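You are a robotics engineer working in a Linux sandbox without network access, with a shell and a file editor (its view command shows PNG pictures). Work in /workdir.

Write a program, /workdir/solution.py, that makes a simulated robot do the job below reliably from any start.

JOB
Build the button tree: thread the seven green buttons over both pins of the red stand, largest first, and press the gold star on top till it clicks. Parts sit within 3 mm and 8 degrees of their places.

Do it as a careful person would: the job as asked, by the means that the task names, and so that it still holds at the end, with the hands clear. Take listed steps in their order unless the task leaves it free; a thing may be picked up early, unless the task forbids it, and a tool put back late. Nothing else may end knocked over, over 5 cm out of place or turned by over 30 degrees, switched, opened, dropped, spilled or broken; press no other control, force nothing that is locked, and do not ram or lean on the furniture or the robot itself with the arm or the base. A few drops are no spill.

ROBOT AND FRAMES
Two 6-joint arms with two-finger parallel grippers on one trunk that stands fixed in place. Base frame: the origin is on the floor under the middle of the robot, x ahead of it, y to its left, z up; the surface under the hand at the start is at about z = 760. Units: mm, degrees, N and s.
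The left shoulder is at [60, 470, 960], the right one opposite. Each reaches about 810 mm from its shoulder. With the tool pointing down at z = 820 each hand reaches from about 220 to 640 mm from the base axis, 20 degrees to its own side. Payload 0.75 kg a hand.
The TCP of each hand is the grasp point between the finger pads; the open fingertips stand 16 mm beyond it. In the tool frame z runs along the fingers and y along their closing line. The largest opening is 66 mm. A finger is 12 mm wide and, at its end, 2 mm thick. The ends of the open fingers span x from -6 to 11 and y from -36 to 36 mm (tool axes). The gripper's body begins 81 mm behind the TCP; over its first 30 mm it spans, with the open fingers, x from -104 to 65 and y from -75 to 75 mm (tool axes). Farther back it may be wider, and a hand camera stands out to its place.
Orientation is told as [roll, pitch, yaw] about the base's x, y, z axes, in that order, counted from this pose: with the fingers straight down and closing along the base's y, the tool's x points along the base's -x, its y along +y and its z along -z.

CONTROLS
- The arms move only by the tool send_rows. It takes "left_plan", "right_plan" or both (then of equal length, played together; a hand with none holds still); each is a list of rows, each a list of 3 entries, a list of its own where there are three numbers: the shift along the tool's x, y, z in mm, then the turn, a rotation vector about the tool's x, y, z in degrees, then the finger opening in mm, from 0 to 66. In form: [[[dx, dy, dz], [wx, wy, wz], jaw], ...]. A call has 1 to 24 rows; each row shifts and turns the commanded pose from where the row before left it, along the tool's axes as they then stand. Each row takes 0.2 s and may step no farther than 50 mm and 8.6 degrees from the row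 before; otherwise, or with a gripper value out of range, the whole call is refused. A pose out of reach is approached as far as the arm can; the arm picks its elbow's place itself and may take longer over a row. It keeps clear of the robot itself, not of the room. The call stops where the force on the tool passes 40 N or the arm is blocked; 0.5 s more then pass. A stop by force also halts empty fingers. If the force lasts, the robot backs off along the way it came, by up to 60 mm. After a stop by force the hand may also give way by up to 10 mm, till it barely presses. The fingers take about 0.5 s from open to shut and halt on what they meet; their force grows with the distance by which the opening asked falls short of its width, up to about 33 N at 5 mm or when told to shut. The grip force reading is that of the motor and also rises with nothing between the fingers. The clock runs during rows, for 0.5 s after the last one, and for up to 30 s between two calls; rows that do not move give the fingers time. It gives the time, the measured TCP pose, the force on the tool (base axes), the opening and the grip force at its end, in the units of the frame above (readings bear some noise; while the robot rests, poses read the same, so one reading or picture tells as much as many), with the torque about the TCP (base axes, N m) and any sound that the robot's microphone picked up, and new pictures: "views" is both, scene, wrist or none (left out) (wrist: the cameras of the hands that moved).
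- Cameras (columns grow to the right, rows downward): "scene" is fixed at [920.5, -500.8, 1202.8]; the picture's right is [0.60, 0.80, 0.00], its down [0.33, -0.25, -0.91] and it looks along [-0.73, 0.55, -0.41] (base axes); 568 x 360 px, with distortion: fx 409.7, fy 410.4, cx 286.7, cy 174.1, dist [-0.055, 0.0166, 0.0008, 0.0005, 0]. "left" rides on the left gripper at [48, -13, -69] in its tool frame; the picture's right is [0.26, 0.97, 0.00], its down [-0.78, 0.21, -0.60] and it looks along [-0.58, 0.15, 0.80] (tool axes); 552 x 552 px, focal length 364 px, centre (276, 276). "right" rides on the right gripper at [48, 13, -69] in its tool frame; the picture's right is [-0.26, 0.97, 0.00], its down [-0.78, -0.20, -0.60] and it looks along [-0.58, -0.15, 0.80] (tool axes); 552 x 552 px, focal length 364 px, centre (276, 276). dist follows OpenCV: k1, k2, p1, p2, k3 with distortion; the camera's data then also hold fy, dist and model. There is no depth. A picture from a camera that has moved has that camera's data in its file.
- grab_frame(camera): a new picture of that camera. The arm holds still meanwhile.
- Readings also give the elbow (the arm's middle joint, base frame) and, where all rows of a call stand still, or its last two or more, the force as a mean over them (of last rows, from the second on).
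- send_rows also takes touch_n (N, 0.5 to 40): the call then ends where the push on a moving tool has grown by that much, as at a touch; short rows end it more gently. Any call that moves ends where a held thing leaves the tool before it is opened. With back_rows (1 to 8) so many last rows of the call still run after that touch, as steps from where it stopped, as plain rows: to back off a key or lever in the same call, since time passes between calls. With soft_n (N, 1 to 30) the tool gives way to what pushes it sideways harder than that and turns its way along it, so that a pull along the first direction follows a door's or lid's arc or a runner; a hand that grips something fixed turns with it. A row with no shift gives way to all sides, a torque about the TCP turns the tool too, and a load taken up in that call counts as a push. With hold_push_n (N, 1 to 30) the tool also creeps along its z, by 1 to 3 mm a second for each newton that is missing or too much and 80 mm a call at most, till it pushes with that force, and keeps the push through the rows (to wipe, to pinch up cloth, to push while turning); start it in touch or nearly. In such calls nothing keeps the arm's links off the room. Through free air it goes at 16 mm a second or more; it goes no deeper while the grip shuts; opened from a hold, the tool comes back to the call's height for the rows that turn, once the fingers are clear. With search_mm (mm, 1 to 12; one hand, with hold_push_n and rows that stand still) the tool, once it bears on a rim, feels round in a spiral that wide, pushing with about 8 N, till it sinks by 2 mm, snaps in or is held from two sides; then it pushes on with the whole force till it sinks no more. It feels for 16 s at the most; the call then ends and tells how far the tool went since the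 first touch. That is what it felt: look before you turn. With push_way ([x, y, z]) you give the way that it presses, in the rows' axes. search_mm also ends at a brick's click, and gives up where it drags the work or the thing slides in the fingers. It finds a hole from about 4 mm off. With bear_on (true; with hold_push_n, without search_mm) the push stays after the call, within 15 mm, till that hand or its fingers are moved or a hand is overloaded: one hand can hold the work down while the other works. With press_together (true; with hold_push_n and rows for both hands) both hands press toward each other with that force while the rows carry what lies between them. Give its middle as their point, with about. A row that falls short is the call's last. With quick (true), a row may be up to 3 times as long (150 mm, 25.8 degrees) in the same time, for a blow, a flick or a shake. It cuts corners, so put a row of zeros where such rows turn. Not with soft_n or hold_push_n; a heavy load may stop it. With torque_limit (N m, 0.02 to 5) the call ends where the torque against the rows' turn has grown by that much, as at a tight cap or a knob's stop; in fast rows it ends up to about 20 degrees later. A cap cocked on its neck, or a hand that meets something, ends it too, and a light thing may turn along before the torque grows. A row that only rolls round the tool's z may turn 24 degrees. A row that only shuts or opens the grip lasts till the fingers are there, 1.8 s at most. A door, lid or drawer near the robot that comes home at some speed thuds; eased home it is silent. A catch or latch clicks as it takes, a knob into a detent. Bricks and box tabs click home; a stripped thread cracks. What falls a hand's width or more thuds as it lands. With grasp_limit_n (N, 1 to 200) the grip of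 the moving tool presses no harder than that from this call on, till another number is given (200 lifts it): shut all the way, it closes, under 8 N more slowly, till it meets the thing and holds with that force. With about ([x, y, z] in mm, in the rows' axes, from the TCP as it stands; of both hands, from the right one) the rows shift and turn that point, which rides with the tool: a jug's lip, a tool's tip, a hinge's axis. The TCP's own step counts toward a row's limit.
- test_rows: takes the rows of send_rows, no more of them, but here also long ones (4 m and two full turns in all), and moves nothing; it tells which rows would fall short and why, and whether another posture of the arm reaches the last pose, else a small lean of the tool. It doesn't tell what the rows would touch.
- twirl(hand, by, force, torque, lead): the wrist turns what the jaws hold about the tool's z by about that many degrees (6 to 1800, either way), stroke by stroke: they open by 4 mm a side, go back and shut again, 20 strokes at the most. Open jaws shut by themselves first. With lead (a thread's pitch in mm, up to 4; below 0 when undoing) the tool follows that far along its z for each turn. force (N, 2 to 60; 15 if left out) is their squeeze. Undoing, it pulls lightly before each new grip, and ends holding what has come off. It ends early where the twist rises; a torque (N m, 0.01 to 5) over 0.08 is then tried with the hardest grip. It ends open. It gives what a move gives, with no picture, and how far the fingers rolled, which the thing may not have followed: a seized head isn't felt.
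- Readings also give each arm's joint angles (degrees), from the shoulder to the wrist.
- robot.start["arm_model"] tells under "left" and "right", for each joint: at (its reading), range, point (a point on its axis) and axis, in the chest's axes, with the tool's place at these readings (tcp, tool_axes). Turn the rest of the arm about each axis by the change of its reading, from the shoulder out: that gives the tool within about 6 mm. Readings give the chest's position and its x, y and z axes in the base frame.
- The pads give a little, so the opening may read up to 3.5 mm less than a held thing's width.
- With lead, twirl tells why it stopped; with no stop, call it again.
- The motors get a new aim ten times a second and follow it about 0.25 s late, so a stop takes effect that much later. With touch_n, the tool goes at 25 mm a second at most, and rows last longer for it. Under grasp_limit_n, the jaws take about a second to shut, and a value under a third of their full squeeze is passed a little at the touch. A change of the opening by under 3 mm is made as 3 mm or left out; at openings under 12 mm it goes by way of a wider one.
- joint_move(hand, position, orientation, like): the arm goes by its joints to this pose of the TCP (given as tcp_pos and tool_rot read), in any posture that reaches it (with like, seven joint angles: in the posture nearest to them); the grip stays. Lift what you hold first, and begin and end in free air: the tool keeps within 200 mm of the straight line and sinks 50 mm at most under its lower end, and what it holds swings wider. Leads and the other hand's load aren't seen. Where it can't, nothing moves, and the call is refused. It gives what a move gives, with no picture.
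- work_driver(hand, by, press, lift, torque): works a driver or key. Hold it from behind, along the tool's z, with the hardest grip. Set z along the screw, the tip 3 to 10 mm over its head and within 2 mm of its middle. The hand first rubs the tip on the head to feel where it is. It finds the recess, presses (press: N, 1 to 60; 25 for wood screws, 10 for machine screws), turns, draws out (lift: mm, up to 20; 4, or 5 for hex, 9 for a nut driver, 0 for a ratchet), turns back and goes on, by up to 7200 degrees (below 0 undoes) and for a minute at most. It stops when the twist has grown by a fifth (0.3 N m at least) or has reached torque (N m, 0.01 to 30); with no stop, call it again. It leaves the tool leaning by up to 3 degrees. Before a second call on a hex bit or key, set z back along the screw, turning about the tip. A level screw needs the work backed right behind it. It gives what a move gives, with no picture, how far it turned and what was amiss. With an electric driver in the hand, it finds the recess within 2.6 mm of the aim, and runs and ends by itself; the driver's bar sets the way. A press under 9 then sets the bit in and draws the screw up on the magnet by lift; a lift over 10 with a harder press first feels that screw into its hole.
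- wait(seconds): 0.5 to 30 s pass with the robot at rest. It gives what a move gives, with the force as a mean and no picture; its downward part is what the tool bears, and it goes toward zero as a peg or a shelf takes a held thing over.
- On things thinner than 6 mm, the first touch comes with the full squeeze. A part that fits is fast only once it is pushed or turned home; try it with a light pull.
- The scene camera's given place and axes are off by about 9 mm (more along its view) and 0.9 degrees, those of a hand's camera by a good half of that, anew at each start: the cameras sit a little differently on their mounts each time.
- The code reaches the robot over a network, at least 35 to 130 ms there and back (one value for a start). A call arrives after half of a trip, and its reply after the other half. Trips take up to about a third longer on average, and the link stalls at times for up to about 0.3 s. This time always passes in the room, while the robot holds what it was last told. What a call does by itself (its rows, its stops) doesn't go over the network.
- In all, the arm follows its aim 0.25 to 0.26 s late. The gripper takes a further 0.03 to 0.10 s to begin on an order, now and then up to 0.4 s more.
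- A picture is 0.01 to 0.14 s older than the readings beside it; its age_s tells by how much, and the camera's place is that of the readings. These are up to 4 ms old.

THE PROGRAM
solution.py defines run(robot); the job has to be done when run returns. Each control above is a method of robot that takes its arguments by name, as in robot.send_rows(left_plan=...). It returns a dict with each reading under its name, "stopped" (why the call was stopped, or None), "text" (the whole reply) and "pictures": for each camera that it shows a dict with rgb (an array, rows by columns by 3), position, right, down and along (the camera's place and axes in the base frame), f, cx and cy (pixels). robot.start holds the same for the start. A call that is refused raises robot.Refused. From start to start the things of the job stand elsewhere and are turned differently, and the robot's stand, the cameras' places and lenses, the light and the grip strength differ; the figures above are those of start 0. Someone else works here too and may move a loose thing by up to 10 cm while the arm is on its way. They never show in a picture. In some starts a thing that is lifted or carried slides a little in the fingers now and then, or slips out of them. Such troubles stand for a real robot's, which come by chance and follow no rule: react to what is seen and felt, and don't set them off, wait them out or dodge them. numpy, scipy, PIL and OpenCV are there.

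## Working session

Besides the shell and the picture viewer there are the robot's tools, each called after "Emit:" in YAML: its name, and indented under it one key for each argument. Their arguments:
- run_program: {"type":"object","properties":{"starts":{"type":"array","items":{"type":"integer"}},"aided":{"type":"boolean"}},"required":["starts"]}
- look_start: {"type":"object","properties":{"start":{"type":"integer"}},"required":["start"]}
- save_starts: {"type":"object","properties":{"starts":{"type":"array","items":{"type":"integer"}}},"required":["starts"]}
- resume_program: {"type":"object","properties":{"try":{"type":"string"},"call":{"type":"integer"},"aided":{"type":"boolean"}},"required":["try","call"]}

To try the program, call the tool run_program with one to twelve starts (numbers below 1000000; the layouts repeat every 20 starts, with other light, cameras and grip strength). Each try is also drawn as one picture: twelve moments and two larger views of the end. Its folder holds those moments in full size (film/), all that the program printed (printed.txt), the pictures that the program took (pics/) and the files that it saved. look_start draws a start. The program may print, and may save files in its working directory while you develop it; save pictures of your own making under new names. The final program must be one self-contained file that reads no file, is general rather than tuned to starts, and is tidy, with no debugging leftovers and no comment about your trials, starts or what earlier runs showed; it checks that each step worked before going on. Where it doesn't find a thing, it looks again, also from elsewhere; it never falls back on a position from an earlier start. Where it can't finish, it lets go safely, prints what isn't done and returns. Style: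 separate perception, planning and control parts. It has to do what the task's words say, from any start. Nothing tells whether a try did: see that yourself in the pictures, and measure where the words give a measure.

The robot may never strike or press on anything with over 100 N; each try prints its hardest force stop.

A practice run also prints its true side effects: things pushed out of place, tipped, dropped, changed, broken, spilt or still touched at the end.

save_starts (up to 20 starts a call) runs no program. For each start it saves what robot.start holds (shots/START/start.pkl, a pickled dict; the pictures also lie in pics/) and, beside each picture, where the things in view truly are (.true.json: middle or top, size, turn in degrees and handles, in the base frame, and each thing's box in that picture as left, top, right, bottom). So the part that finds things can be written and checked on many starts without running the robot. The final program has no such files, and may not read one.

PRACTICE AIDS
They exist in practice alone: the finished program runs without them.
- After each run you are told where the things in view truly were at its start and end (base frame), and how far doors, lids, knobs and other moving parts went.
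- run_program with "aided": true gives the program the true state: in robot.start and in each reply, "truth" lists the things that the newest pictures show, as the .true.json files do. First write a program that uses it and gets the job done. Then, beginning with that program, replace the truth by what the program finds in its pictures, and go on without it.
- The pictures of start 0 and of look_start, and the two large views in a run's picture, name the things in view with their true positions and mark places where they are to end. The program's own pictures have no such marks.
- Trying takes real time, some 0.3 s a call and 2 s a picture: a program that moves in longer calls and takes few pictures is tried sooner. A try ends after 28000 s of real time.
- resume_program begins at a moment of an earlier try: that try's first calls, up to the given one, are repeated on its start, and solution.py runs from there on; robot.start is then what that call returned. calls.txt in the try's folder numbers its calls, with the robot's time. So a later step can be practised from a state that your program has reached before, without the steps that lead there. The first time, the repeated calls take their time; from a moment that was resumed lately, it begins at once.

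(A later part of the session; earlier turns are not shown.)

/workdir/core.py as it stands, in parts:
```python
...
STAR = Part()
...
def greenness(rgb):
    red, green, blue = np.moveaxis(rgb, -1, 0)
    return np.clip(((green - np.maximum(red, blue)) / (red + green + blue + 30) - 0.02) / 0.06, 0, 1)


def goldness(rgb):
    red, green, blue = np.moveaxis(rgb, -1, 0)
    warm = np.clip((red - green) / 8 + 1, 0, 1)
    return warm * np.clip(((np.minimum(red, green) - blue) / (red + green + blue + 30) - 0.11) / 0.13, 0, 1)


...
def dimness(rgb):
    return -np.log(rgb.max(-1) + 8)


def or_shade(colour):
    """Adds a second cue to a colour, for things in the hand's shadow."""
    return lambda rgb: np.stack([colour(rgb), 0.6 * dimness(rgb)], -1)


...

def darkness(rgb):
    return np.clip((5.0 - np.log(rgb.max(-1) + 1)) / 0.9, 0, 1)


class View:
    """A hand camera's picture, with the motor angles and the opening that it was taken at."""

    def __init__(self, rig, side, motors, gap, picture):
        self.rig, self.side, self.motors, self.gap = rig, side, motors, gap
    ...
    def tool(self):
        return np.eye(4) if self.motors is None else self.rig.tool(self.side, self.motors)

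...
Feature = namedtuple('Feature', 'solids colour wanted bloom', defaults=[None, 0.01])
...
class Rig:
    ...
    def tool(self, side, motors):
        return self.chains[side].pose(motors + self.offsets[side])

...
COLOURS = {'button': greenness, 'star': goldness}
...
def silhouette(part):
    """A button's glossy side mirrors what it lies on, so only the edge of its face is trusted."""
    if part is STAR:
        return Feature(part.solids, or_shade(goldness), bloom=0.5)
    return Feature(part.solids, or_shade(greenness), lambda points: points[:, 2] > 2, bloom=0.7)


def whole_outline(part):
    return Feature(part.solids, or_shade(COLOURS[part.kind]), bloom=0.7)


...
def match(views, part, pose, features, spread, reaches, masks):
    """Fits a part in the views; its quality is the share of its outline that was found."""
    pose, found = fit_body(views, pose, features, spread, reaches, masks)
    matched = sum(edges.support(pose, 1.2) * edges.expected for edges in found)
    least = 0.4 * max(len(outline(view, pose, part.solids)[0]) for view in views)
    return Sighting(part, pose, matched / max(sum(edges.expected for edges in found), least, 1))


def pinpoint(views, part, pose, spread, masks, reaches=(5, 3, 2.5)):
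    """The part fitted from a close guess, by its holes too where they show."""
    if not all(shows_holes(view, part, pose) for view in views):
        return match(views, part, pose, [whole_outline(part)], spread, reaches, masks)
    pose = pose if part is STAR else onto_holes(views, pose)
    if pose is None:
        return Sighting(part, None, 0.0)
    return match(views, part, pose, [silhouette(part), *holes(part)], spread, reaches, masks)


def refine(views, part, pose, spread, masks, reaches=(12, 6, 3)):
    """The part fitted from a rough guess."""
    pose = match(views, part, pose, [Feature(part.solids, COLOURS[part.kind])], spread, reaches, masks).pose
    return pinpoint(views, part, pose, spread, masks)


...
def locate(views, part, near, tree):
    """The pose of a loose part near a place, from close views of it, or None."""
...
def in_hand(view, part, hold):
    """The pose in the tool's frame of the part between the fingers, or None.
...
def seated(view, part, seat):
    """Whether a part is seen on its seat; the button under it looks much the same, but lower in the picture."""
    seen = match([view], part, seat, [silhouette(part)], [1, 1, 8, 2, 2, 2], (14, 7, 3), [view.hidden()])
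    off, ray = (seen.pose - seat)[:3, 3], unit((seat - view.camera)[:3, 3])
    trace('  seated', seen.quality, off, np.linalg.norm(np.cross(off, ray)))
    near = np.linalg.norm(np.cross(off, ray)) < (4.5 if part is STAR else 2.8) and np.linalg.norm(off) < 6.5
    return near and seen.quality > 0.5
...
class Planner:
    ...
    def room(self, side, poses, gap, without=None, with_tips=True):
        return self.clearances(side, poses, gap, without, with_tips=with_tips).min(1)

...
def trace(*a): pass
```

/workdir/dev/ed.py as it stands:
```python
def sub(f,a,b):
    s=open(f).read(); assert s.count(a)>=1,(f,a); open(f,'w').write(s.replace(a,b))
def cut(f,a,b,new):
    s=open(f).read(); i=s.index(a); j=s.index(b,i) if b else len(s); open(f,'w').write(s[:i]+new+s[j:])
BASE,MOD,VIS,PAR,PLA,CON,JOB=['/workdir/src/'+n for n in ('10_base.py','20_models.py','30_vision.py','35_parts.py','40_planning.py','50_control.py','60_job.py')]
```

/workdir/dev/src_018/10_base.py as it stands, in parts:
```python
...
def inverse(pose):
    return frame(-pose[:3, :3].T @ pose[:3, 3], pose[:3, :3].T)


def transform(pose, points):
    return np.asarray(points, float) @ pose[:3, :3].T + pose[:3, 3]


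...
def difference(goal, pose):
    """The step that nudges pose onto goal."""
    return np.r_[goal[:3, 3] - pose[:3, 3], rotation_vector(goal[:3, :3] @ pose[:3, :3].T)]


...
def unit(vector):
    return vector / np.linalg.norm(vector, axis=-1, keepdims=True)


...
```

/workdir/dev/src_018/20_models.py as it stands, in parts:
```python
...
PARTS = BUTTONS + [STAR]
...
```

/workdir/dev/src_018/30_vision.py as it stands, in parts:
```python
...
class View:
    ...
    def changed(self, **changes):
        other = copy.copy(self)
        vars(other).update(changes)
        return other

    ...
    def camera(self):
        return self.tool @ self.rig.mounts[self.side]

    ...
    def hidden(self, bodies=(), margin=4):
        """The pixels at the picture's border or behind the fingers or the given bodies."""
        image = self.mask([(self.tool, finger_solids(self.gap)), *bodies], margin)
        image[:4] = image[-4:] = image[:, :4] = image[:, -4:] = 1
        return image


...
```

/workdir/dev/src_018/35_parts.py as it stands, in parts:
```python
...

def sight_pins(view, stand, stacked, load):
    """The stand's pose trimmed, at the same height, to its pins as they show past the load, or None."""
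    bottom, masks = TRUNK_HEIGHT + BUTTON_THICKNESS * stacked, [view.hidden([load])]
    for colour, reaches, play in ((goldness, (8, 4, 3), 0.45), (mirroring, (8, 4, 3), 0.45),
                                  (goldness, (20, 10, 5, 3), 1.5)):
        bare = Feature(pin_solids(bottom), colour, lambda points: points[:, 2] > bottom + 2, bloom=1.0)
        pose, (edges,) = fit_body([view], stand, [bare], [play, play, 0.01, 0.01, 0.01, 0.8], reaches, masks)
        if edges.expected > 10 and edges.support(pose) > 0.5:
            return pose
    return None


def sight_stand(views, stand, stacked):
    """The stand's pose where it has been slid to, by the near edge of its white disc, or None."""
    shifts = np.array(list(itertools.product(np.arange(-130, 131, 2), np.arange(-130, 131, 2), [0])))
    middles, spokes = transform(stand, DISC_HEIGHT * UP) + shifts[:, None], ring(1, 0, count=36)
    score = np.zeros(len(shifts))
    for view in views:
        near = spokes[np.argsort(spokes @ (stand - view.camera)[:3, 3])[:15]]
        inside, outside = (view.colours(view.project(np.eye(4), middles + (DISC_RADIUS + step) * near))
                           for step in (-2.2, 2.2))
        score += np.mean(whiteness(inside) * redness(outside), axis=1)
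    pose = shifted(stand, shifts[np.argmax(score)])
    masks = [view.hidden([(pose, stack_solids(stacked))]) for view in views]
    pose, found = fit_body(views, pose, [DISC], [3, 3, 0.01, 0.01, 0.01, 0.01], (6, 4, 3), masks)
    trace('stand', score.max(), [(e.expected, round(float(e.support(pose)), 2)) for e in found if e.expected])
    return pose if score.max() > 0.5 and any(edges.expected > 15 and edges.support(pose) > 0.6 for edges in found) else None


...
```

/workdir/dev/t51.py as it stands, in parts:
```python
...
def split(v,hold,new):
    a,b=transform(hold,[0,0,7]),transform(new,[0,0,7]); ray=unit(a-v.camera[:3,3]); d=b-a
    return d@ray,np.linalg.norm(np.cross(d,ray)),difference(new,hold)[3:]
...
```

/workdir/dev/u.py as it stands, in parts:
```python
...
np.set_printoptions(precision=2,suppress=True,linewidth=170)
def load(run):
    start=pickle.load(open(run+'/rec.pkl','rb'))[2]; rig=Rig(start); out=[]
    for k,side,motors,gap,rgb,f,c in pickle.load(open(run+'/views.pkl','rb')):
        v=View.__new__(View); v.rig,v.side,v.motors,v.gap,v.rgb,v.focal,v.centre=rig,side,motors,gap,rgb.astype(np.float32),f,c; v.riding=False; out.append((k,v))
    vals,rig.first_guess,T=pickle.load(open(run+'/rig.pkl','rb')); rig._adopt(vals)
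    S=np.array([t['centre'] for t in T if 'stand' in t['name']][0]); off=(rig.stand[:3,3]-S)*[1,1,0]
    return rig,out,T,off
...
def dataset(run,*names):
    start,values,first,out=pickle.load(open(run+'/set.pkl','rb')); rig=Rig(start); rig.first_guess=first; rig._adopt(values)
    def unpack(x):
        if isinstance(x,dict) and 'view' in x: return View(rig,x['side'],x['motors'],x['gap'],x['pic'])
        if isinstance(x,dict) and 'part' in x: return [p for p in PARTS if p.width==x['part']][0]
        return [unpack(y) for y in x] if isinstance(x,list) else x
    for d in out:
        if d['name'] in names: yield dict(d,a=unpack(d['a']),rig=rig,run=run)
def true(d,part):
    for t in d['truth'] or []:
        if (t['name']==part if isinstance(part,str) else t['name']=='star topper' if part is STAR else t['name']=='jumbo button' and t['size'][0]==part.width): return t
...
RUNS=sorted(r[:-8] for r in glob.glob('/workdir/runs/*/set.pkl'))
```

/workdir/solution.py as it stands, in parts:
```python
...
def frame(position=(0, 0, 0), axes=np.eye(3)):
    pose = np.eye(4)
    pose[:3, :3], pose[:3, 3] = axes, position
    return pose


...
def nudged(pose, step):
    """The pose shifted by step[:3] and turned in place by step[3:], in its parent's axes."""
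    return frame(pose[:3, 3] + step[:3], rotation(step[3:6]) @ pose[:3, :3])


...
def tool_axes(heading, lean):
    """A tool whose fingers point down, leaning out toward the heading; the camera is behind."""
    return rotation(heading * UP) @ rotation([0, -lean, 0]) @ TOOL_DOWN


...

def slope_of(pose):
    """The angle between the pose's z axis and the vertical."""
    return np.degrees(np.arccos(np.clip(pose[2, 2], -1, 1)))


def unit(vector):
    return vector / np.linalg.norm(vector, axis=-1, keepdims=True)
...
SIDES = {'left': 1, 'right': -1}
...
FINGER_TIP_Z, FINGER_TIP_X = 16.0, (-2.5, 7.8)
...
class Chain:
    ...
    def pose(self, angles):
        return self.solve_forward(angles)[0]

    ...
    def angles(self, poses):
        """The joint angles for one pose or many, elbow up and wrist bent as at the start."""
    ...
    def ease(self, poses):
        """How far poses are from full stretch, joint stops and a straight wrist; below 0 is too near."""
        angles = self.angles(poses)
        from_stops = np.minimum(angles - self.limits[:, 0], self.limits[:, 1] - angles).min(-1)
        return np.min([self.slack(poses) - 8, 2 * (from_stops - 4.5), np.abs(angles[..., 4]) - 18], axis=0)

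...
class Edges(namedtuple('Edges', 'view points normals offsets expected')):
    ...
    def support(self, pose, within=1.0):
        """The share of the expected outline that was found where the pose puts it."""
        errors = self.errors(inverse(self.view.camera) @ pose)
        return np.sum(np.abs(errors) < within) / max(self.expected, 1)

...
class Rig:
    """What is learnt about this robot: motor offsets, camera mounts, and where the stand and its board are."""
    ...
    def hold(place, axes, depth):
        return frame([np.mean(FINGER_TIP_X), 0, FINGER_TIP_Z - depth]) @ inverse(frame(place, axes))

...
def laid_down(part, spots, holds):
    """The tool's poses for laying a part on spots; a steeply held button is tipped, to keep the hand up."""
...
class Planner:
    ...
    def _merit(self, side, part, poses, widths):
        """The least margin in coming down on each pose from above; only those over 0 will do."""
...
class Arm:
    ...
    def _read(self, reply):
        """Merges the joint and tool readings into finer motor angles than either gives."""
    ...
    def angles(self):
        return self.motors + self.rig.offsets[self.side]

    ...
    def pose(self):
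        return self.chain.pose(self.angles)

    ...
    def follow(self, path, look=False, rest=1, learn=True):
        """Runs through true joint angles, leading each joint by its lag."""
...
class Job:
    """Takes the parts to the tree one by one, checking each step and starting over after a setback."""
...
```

```bash
cd /workdir/dev; cat > t56.py <<'E'
# star regression: dumps results of locate / refine / seated / in_hand
from u import *
out=[]
for run in RUNS:
    for d in dataset(run,'locate','refine','seated','in_hand'):
        a=d['a']
        if a[1] is not STAR: continue
        t=true(d,STAR); nm=d['name']; key=(run[-14:].split('/')[-1].replace('start',''),d['n'],nm)
        if nm=='locate': r=locate(*a)
        elif nm=='refine':
            if a[0][0].motors is None: continue
            s=refine(*a); r=(s.quality,s.pose)
        elif nm=='seated': r=(seated(*a), t is not None and abs(t['centre'][2]-931)<9)
        else:
            h=in_hand(*a); r=None if h is None else (a[0].tool@h, a[0].camera)
        out.append((key,r,t))
pickle.dump(out,open(sys.argv[1],'wb')); print(len(out))
E
timeout 560 python3 t56.py /tmp/old.pkl 2>&1 | tail -3
python3 - <<'E'
from ed import *
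sub(VIS,'''def darkness(rgb):
    return np.clip((5.0 - np.log(rgb.max(-1) + 1)) / 0.9, 0, 1)
''','''def darkness(rgb):
    return np.clip((5.0 - np.log(rgb.max(-1) + 1)) / 0.9, 0, 1)


def shaded_gold(rgb):
    """Cues to the star, which the hand's shadow may turn nearly black."""
    return np.stack([goldness(rgb), np.maximum(goldness(rgb), darkness(rgb))], -1)
''')
sub(VIS,'''def or_shade(colour):
    """Adds a second cue to a colour, for things in the hand's shadow."""
    return lambda rgb: np.stack([colour(rgb), 0.6 * dimness(rgb)], -1)
''','''def shaded_green(rgb):
    """Cues to a button, also in the hand's shadow."""
    return np.stack([greenness(rgb), 0.6 * dimness(rgb)], -1)
''')
sub(PAR,'or_shade(goldness)','shaded_gold'); sub(PAR,'or_shade(greenness)','shaded_green')
sub(PAR,'''def whole_outline(part):
    return Feature(part.solids, or_shade(COLOURS[part.kind]), bloom=0.7)
''','''def side_outline(part):
    """For views that don't show the holes; seen so flatly, the star's underside mirrors the room."""
    if part is STAR:
        return Feature(part.solids, shaded_gold, lambda points: points[:, 2] > 0.3, bloom=0.7)
    return Feature(part.solids, shaded_green, bloom=0.7)
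''')
sub(PAR,'whole_outline(part)]','side_outline(part)]')
sub(PAR,'least = 0.4 * max(','least = (0.3 if part is STAR else 0.4) * max(')
E
cat > b.sh <<'E'
#!/bin/bash
# core.py only, for offline scripts
cd /workdir; cat src/*.py > core.py; printf '\n\ndef trace(*a): pass\n' >> core.py
E
chmod +x b.sh; ./b.sh
```

```text
    columns, rows = np.clip(np.round(pixels), 0, np.array(mask.shape[::-1]) - 1).astype(int).T
                                                          ^^^^^^^^^^
AttributeError: 'NoneType' object has no attribute 'shape'
```

```bash
cd /workdir/dev; timeout 560 python3 t56.py /tmp/new.pkl 2>&1 | tail -3; cat > t57.py <<'E'
from u import *
O,N=[pickle.load(open('/tmp/%s.pkl'%n,'rb')) for n in ('old','new')]
st={}
for (k,a,t),(_,b,_) in zip(O,N):
    nm=k[2]; st[nm]=st.get(nm,0)+1
    if nm=='locate':
        if (a is None)!=(b is None): print(k,'found',a is not None,b is not None)
        elif a is not None:
            d=difference(b,a); d[:3]=transform(b,[0,0,7])-transform(a,[0,0,7])
            if np.linalg.norm(d[:3])>1 or np.linalg.norm(d[3:])>3: print(k,d)
    elif nm=='refine':
        d=difference(b[1],a[1])
        if abs(a[0]-b[0])>.1 or np.linalg.norm(d[:3])>1 or b[0]<.65: print(k,'%.2f %.2f'%(a[0],b[0]),d)
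    elif nm=='seated':
        if a[0]!=b[0] or b[0]!=b[1]: print(k,a,b)
    else:
        if (a is None)!=(b is None): print(k,'found',a is not None,b is not None)
        elif a is not None:
            d=difference(b[0],a[0])
            if np.linalg.norm(d[:3])>1 or np.linalg.norm(d[3:])>3: print(k,d)
print(st)
E
python3 t57.py | cut -c1-160 | head -70
```

```text
    columns, rows = np.clip(np.round(pixels), 0, np.array(mask.shape[::-1]) - 1).astype(int).T
                                                          ^^^^^^^^^^
AttributeError: 'NoneType' object has no attribute 'shape'Traceback (most recent call last):
  File "/workdir/dev/t57.py", line 2, in <module>
    O,N=[pickle.load(open('/tmp/%s.pkl'%n,'rb')) for n in ('old','new')]
                     ~~~~^^^^^^^^^^^^^^^^^^^^^^
FileNotFoundError: [Errno 2] No such file or directory: '/tmp/old.pkl'
```

```bash
cd /workdir/dev; sed -i 's/            s=refine(\*a); r=/            a=list(a); a[4]=[v.hidden() for v in a[0]]; s=refine(*a); r=/' t56.py
cat src_018/*.py > ../core.py; printf '\n\ndef trace(*a): pass\n' >> ../core.py; (timeout 500 python3 t56.py /tmp/old.pkl 2>&1 | tail -3) & sleep 5; ./b.sh; timeout 500 python3 t56.py /tmp/new.pkl 2>&1 | tail -3; wait; python3 t57.py | cut -c1-160 | head -70
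```

```text
222
222
('012_0', 193, 'in_hand') [-0.53  0.13 -1.23  0.01 -2.17 -0.46]
('012_0', 197, 'in_hand') [ 1.52 -0.2   0.43 -0.29 -1.04  0.23]
('012_2', 196, 'refine') 0.82 0.84 [-0.21 -0.09  1.32 -0.04 -0.36 -0.1 ]
('012_3', 188, 'refine') 0.89 0.94 [-0.3  -0.38  1.48 -0.53 -0.26 -0.16]
('012_3', 192, 'in_hand') [-0.51 -0.21  0.85 -1.13 -2.17 -1.04]
('012_3', 204, 'refine') 0.86 0.93 [ 0.17  0.08  1.    0.03  0.04 -0.02]
('012_3', 210, 'in_hand') [-0.85  0.29 -0.75  0.63 -2.34 -0.99]
('013_6', 176, 'refine') 0.76 0.94 [-0.1  -0.12  0.22  0.1  -0.45 -0.11]
('014_12', 180, 'refine') 0.85 0.94 [0.26 0.01 1.28 0.03 0.05 0.04]
('014_17', 205, 'in_hand') [ 0.35 -1.24  3.19 -1.41 -0.09  0.35]
('016_30407', 194, 'in_hand') [-3.13 -1.58 -1.79 -1.37  1.4   2.2 ]
('016_56609', 180, 'refine') 0.79 0.87 [ 0.15 -0.08  2.86  0.05  0.35 -0.02]
('016_56609', 184, 'in_hand') [-0.04  0.07 -1.74  0.34  0.37 -0.  ]
('016_56609', 202, 'in_hand') [ 0.3   0.44 -0.93 -0.18 -0.14 -0.12]
('016_56609', 204, 'in_hand') [-1.87  0.1  -1.48 -0.5  -0.5   0.6 ]
('018_12', 222, 'refine') 0.87 0.93 [ 0.28  0.07  1.31 -0.04  0.13 -0.04]
('018_12', 227, 'in_hand') [ 1.47  0.51  3.92  1.59  0.7  -0.25]
{'locate': 43, 'refine': 42, 'in_hand': 78, 'seated': 59}
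```

```bash
cd /workdir/dev; cat > t58.py <<'E'
from u import *
O,N=[{k:r for k,r,t in pickle.load(open('/tmp/%s.pkl'%n,'rb'))} for n in ('old','new')]
for run in RUNS:
    for d in dataset(run,'refine'):
        a=d['a']; key=(run[-14:].split('/')[-1].replace('start',''),d['n'],'refine')
        if a[1] is STAR and key in O:
            g=unit(transform(inverse(a[2]),a[0][0].camera[:3,3]))[2]
            if g>-.25: print(key[:2],'%.2f'%g,'hub z %.1f'%transform(a[2],[0,0,7])[2],'old',difference(O[key][1],a[2])[:3],'new',difference(N[key][1],a[2])[:3])
E
python3 t58.py | cut -c1-170 | head -40
```

```text
('012_0', 187) -0.21 hub z 782.1 old [-0.08  1.23 -1.51] new [-0.08  1.23 -1.51]
('012_2', 196) -0.03 hub z 781.8 old [ 0.88 -0.18 -2.51] new [ 0.67 -0.27 -1.19]
('012_3', 188) -0.05 hub z 776.1 old [ 0.66  1.57 -3.8 ] new [ 0.37  1.19 -2.32]
('012_3', 204) -0.09 hub z 782.5 old [-0.58 -0.63 -1.62] new [-0.42 -0.55 -0.62]
('012_4', 185) -0.23 hub z 782.4 old [-0.59  0.4  -0.06] new [-0.58  0.4  -0.06]
('013_10', 232) -0.21 hub z 782.3 old [ 0.27  0.26 -0.97] new [ 0.27  0.25 -0.95]
('013_6', 176) -0.12 hub z 773.9 old [-0.1   0.77 -0.59] new [-0.2   0.65 -0.37]
('013_8', 178) -0.21 hub z 782.7 old [ 0.72  0.49 -0.65] new [ 0.72  0.49 -0.65]
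('014_12', 180) -0.10 hub z 783.4 old [-1.   -0.13 -2.53] new [-0.74 -0.12 -1.25]
('014_13', 214) -0.24 hub z 775.6 old [ 1.04 -0.28 -0.67] new [ 1.04 -0.28 -0.67]
('014_14', 169) -0.19 hub z 770.3 old [-0.22 -0.82 -0.6 ] new [-0.22 -0.84 -0.64]
('014_14', 188) -0.24 hub z 781.6 old [-0.9  -0.54 -1.56] new [-0.9  -0.55 -1.58]
('014_17', 199) -0.22 hub z 773.6 old [-0.18  0.94 -1.18] new [-0.18  0.94 -1.18]
('014_19', 177) -0.23 hub z 781.1 old [ 0.28  1.27 -1.21] new [ 0.28  1.27 -1.21]
('016_2302', 180) -0.01 hub z 782.0 old [ 0.51  0.14 -1.71] new [ 0.58  0.24 -2.19]
('016_2302', 194) -0.24 hub z 782.0 old [-0.23  0.58 -0.97] new [-0.23  0.58 -0.97]
('016_30407', 186) -0.20 hub z 782.4 old [ 0.09 -0.04  0.36] new [ 0.24 -0.02  0.97]
('016_4513', 203) -0.21 hub z 774.6 old [ 0.29 -0.24 -1.39] new [ 0.29 -0.24 -1.39]
('016_56609', 180) -0.08 hub z 781.7 old [ 0.83  1.36 -2.54] new [0.98 1.28 0.32]
('016_56609', 198) -0.19 hub z 782.1 old [ 0.82  1.73 -1.3 ] new [ 0.82  1.73 -1.3 ]
('018_12', 206) -0.24 hub z 783.3 old [-0.57  0.68 -1.04] new [-0.57  0.68 -1.04]
('018_12', 222) -0.10 hub z 783.6 old [-1.07 -0.05 -1.4 ] new [-0.78  0.01 -0.09]
('018_12', 318) -0.23 hub z 782.0 old [-0.92  0.26  0.27] new [-0.92  0.26  0.27]
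```

```bash
cd /workdir; grep -n '.\{121,\}' src/*.py | grep -v 'trace(' | cut -c1-200; echo; python3 - <<'E'
import ast,re,glob
src=''.join(open(f).read() for f in sorted(glob.glob('src/*.py')))
src='\n'.join(l for l in src.split('\n') if 'trace(' not in l)
t=ast.parse(src)
names=set()
for n in ast.walk(t):
    if isinstance(n,(ast.FunctionDef,ast.ClassDef)): names.add(n.name)
    elif isinstance(n,ast.Name) and isinstance(n.ctx,ast.Store): names.add(n.id)
    elif isinstance(n,ast.Attribute) and isinstance(n.ctx,ast.Store): names.add(n.attr)
    elif isinstance(n,ast.arg): names.add(n.arg)
    elif isinstance(n,ast.alias): names.add((n.asname or n.name).split('.')[0])
print([n for n in sorted(names) if len(re.findall(r'\b'+n+r'\b',src))<2])
loads={n.id for n in ast.walk(t) if isinstance(n,ast.Name) and isinstance(n.ctx,ast.Load)}|{n.attr for n in ast.walk(t) if isinstance(n,ast.Attribute) and isinstance(n.ctx,ast.Load)}
print('never loaded',sorted(names-loads))
for f in ast.walk(t):
    if isinstance(f,ast.FunctionDef):
        L={n.id for n in ast.walk(f) if isinstance(n,ast.Name) and isinstance(n.ctx,ast.Load)}
        S={n.id for n in ast.walk(f) if isinstance(n,ast.Name) and isinstance(n.ctx,ast.Store)}|{a.arg for a in f.args.args}
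        if S-L-{'_','self'}: print(f.name,S-L-{'_','self'})
E
```

```text
src/35_parts.py:172:    if seen.quality > 0.7 and np.linalg.norm((seen.pose - hold)[:3, 3]) < 1.8 and abs(seen.pose[:3, 2] @ hold[:3, 2]) > 0.996:
src/35_parts.py:211:    return pose if score.max() > 0.5 and any(edges.expected > 15 and edges.support(pose) > 0.6 for edges in found) else None
src/40_planning.py:143:            tips = np.array(list(itertools.product(FINGER_TIP_X, np.array([-gap, -width, width, gap]) / 2, [FINGER_TIP_Z])))
src/40_planning.py:190:                now = self._merit(side, part, laid_down(part, spots[:, None], holds.poses[usable]), holds.widths[usable])
src/40_planning.py:240:            poses.append(frame(target - axes @ transform(mount, (distance + 6 * step) * np.array([0, -0.24, 0.97])), axes))
src/50_control.py:82:            self._read(self.robot.joint_move(hand=self.side, position=pose[:3, 3].tolist(), orientation=orientation.tolist(),
src/50_control.py:113:        self.follow(self.chain.angles(np.array([nudged(start, whole * (k + 1) / count) for k in range(count)])), **options)

['run', 'slope_of']
never loaded ['_', '__init__', 'run', 'slope_of']
```

```bash
cd /workdir/dev; cat > t59.py <<'E'
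# fuzz: perception calls with foreign, black, white and noisy pictures must not raise
from u import *
import traceback,warnings,collections
warnings.simplefilter('error')
rng=np.random.default_rng(int(sys.argv[1])); pool=[]; calls=[]
for run in rng.choice(RUNS,3,replace=False):
    D=list(dataset(run,'locate','in_hand','sight_pins','seated','refine'))
    for k in rng.choice(len(D),14,replace=False): calls.append(D[k])
for d in calls:
    v=d['a'][0]; pool.append((v[0] if isinstance(v,list) else v).rgb)
def spoil(v):
    k=rng.integers(6); s=v.rgb.shape
    rgb=[np.zeros(s),np.full(s,255.),rng.uniform(0,255,s),np.zeros(s)+[40,160,60],np.zeros(s)+[200,160,30],pool[rng.integers(len(pool))]][k]
    return v.changed(rgb=np.float32(rgb))
errs=collections.Counter(); t0=time.time(); n=0; hits=collections.Counter()
def attempt(name,f,*a):
    global n; n+=1
    try:
        r=f(*a)
        if name in('locate','in_hand','sight_pins','sight_stand','spot') and r is not None or name in ('seated','unmoved') and r: hits[name]+=1
    except Exception as e: errs[(name,repr(e)[:80],traceback.extract_tb(e.__traceback__)[-1][1:3])]+=1
while time.time()-t0<240:
    d=calls[rng.integers(len(calls))]; a=list(d['a']); nm=d['name']
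    a[0]=[spoil(v) for v in a[0]] if isinstance(a[0],list) else spoil(a[0])
    if nm=='refine': a[4]=[v.hidden() for v in a[0]]
    attempt(nm,globals()[nm],*a)
    if nm=='in_hand': attempt('unmoved',unmoved,*a)
    if nm=='locate':
        attempt('survey',survey_parts,a[0],PARTS,a[3]); attempt('sight_stand',sight_stand,a[0],d['rig'].stand,2); attempt('spot',spot_stand,a[0][0])
        attempt('locate',locate,[],*a[1:]); attempt('survey',survey_parts,[],PARTS,a[3]); attempt('sight_stand',sight_stand,[],d['rig'].stand,2)
print(n,dict(hits))
for k,c in errs.items(): print(c,k)
E
(timeout 500 python3 t59.py 1 2>&1 | tail -20 | cut -c1-220) & timeout 500 python3 t59.py 2 2>&1 | tail -20 | cut -c1-220; wait
```

```text
Exception ignored in: <_io.FileIO name='/workdir/runs/014_start14/set.pkl' mode='rb' closefd=True>
Traceback (most recent call last):
  File "/workdir/dev/u.py", line 28, in dataset
    start,values,first,out=pickle.load(open(run+'/set.pkl','rb')); rig=Rig(start); rig.first_guess=first; rig._adopt(values)
ResourceWarning: unclosed file <_io.BufferedReader name='/workdir/runs/014_start14/set.pkl'>
Exception ignored in: <_io.FileIO name='/workdir/runs/014_start13/set.pkl' mode='rb' closefd=True>
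Traceback (most recent call last):
  File "/workdir/dev/u.py", line 28, in dataset
    start,values,first,out=pickle.load(open(run+'/set.pkl','rb')); rig=Rig(start); rig.first_guess=first; rig._adopt(values)
ResourceWarning: unclosed file <_io.BufferedReader name='/workdir/runs/014_start13/set.pkl'>
Exception ignored in: <_io.FileIO name='/workdir/runs/016_start18/set.pkl' mode='rb' closefd=True>
Traceback (most recent call last):
  File "/workdir/dev/u.py", line 28, in dataset
    start,values,first,out=pickle.load(open(run+'/set.pkl','rb')); rig=Rig(start); rig.first_guess=first; rig._adopt(values)
ResourceWarning: unclosed file <_io.BufferedReader name='/workdir/runs/016_start18/set.pkl'>
1136 {'unmoved': 6, 'in_hand': 4, 'sight_pins': 1}
103 ('sight_stand', "ValueError('need at least one array to concatenate')", (496, 'errors'))
Exception ignored in: <_io.FileIO name='/workdir/runs/013_start11/set.pkl' mode='rb' closefd=True>
Traceback (most recent call last):
  File "/workdir/dev/u.py", line 28, in dataset
    start,values,first,out=pickle.load(open(run+'/set.pkl','rb')); rig=Rig(start); rig.first_guess=first; rig._adopt(values)
ResourceWarning: unclosed file <_io.BufferedReader name='/workdir/runs/013_start11/set.pkl'>
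Exception ignored in: <_io.FileIO name='/workdir/runs/012_start4/set.pkl' mode='rb' closefd=True>
Traceback (most recent call last):
  File "/workdir/dev/u.py", line 28, in dataset
    start,values,first,out=pickle.load(open(run+'/set.pkl','rb')); rig=Rig(start); rig.first_guess=first; rig._adopt(values)
ResourceWarning: unclosed file <_io.BufferedReader name='/workdir/runs/012_start4/set.pkl'>
Exception ignored in: <_io.FileIO name='/workdir/runs/016_start2302/set.pkl' mode='rb' closefd=True>
Traceback (most recent call last):
  File "/workdir/dev/u.py", line 28, in dataset
    start,values,first,out=pickle.load(open(run+'/set.pkl','rb')); rig=Rig(start); rig.first_guess=first; rig._adopt(values)
ResourceWarning: unclosed file <_io.BufferedReader name='/workdir/runs/016_start2302/set.pkl'>
1437 {'unmoved': 4, 'in_hand': 4, 'spot': 2, 'sight_stand': 1}
109 ('sight_stand', "ValueError('need at least one array to concatenate')", (496, 'errors'))
```

```bash
cd /workdir/dev; python3 - <<'E'
from ed import *
sub(BASE,'''def slope_of(pose):
    """The angle between the pose's z axis and the vertical."""
    return np.degrees(np.arccos(np.clip(pose[2, 2], -1, 1)))


''','')
sub('u.py','def load(run):','def slope_of(pose): return np.degrees(np.arccos(np.clip(pose[2, 2], -1, 1)))\ndef load(run):')
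sub(PAR,'''    if seen.quality > 0.7 and np.linalg.norm((seen.pose - hold)[:3, 3]) < 1.8 and abs(seen.pose[:3, 2] @ hold[:3, 2]) > 0.996:
        return seen.pose
''','''    if seen.quality > 0.7:
        shift, alignment = np.linalg.norm((seen.pose - hold)[:3, 3]), abs(seen.pose[:3, 2] @ hold[:3, 2])
        if shift < 1.8 and alignment > 0.996:
            return seen.pose
''')
sub(PAR,'''    return pose if score.max() > 0.5 and any(edges.expected > 15 and edges.support(pose) > 0.6 for edges in found) else None
''','''    confirmed = any(edges.expected > 15 and edges.support(pose) > 0.6 for edges in found)
    return pose if score.max() > 0.5 and confirmed else None
''')
sub(PLA,'''            tips = np.array(list(itertools.product(FINGER_TIP_X, np.array([-gap, -width, width, gap]) / 2, [FINGER_TIP_Z])))
''','''            tips = np.array([[x, y / 2, FINGER_TIP_Z] for x in FINGER_TIP_X for y in (-gap, -width, width, gap)])
''')
sub(PLA,'''                now = self._merit(side, part, laid_down(part, spots[:, None], holds.poses[usable]), holds.widths[usable])
''','''                lowered = laid_down(part, spots[:, None], holds.poses[usable])
                now = self._merit(side, part, lowered, holds.widths[usable])
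''')
sub(PLA,'''            poses.append(frame(target - axes @ transform(mount, (distance + 6 * step) * np.array([0, -0.24, 0.97])), axes))
''','''            ahead = transform(mount, (distance + 6 * step) * np.array([0, -0.24, 0.97]))
            poses.append(frame(target - axes @ ahead, axes))
''')
sub(CON,'''            self._read(self.robot.joint_move(hand=self.side, position=pose[:3, 3].tolist(), orientation=orientation.tolist(),
                                             like=self.reply[self.side + '_joint angles']))
''','''            self._read(self.robot.joint_move(hand=self.side, position=pose[:3, 3].tolist(),
                                             orientation=orientation.tolist(),
                                             like=self.reply[self.side + '_joint angles']))
''')
sub(CON,'''        self.follow(self.chain.angles(np.array([nudged(start, whole * (k + 1) / count) for k in range(count)])), **options)
''','''        poses = np.array([nudged(start, whole * (k + 1) / count) for k in range(count)])
        self.follow(self.chain.angles(poses), **options)
''')
E
cat > final.sh <<'E'
#!/bin/bash
# the final program: the sources without their trace lines
cd /workdir; cat src/*.py | grep -v 'trace(' > solution.py; python3 -m py_compile solution.py; cp solution.py dev/final.py
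E
chmod +x final.sh; ./final.sh; ./b.sh; cd ..; awk 'length>120' solution.py | head; wc -l solution.py; grep -n -B3 -A2 '^# ---' solution.py | cut -c1-80 | head -60
cd dev; cat > t60.py <<'E'
from u import *
class R: pass
for run in RUNS[::6]:
    start=pickle.load(open(run+'/set.pkl','rb'))[0]; rig=Rig(start)
    print([[sum(rig.chains[side].ease(frame([x+a,way*(y+s),1020],tool_axes(-way*(14+t),0)))>0 for x,y in Job.SURVEY) for side,way in SIDES.items()] for a,s,t in Job.VARIATIONS].__repr__().replace('np.int64',''))
E
python3 t60.py
```

```text
1664 solution.py
17-from scipy.optimize import linear_sum_assignment
18-from scipy.spatial.transform import Rotation
19-
20:# ------------------------------------------------------------------ geometry
21-
22-UP = np.array([0.0, 0.0, 1.0])
--
104-    return values
105-
106-
107:# -------------------------------------------------------------------- model
108-
109-SIDES = {'left': 1, 'right': -1}
--
279-        from_stops = np.minimum(angles - self.limits[:, 0], self.limits[:, 1
280-        return np.min([self.slack(poses) - 8, 2 * (from_stops - 4.5), np.abs
281-
282:# ---------------------------------------------------------------- perceptio
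283-
284-def greenness(rgb):
--
837-    off, ray = (seen.pose - seat)[:3, 3], unit((seat - view.camera)[:3, 3])
838-    near = np.linalg.norm(np.cross(off, ray)) < (4.5 if part is STAR else 2.
839-    return near and seen.quality > 0.5
840:# ------------------------------------------------------------------ plannin
841-
842-# A hold is the part's pose in the tool's frame; only final holds serve for 
--
1112-        return best[1]
1113-
1114-
1115:# ------------------------------------------------------------------- contr
1116-
1117-class Setback(Exception):
--
1275-                break
1276-        self._send(np.linspace(self.command, base, 4)[1:], rest=1)
1277-
1278:# ------------------------------------------------------------------- the j
1279-
1280-Held = namedtuple('Held', 'arm part hold width')
[[(4), (4)], [(3), (3)], [(4), (4)], [(3), (3)], [(3), (3)]]
[[(4), (4)], [(3), (3)], [(4), (4)], [(3), (3)], [(3), (3)]]
[[(4), (4)], [(3), (3)], [(4), (4)], [(3), (3)], [(3), (3)]]
[[(4), (4)], [(3), (3)], [(4), (4)], [(3), (3)], [(3), (3)]]
[[(4), (4)], [(3), (3)], [(4), (4)], [(3), (3)], [(3), (3)]]
```

```bash
cd /workdir/dev; cat > final.sh <<'E'
#!/bin/bash
# the final program: the sources without their trace lines
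cd /workdir; python3 - <<'P'
import glob
parts=[''.join(l for l in open(f) if 'trace(' not in l).strip('\n') for f in sorted(glob.glob('src/*.py'))]
open('solution.py','w').write('\n\n\n'.join(parts)+'\n')
P
python3 -m py_compile solution.py; cp solution.py dev/final.py
E
./final.sh; cd ..; grep -c trace solution.py; grep -n -B3 '^# ---' solution.py | cut -c1-60 | head -40; grep -n 'open(\|truth\|pickle' solution.py; md5sum solution.py; df -h /workdir | tail -1
```

```text
0
17-from scipy.optimize import linear_sum_assignment
18-from scipy.spatial.transform import Rotation
19-
20:# -------------------------------------------------------
--
104-    return values
105-
106-
107:# ------------------------------------------------------
--
280-        return np.min([self.slack(poses) - 8, 2 * (from_
281-
282-
283:# ------------------------------------------------------
--
840-    return near and seen.quality > 0.5
841-
842-
843:# ------------------------------------------------------
--
1115-        return best[1]
1116-
1117-
1118:# -----------------------------------------------------
--
1279-        self._send(np.linspace(self.command, base, 4)[1
1280-
1281-
1282:# -----------------------------------------------------
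52ab33e49efd1d7b93529c2fd653ebc9  solution.py
/dev/vda        252G   12G   70G  15% /
```

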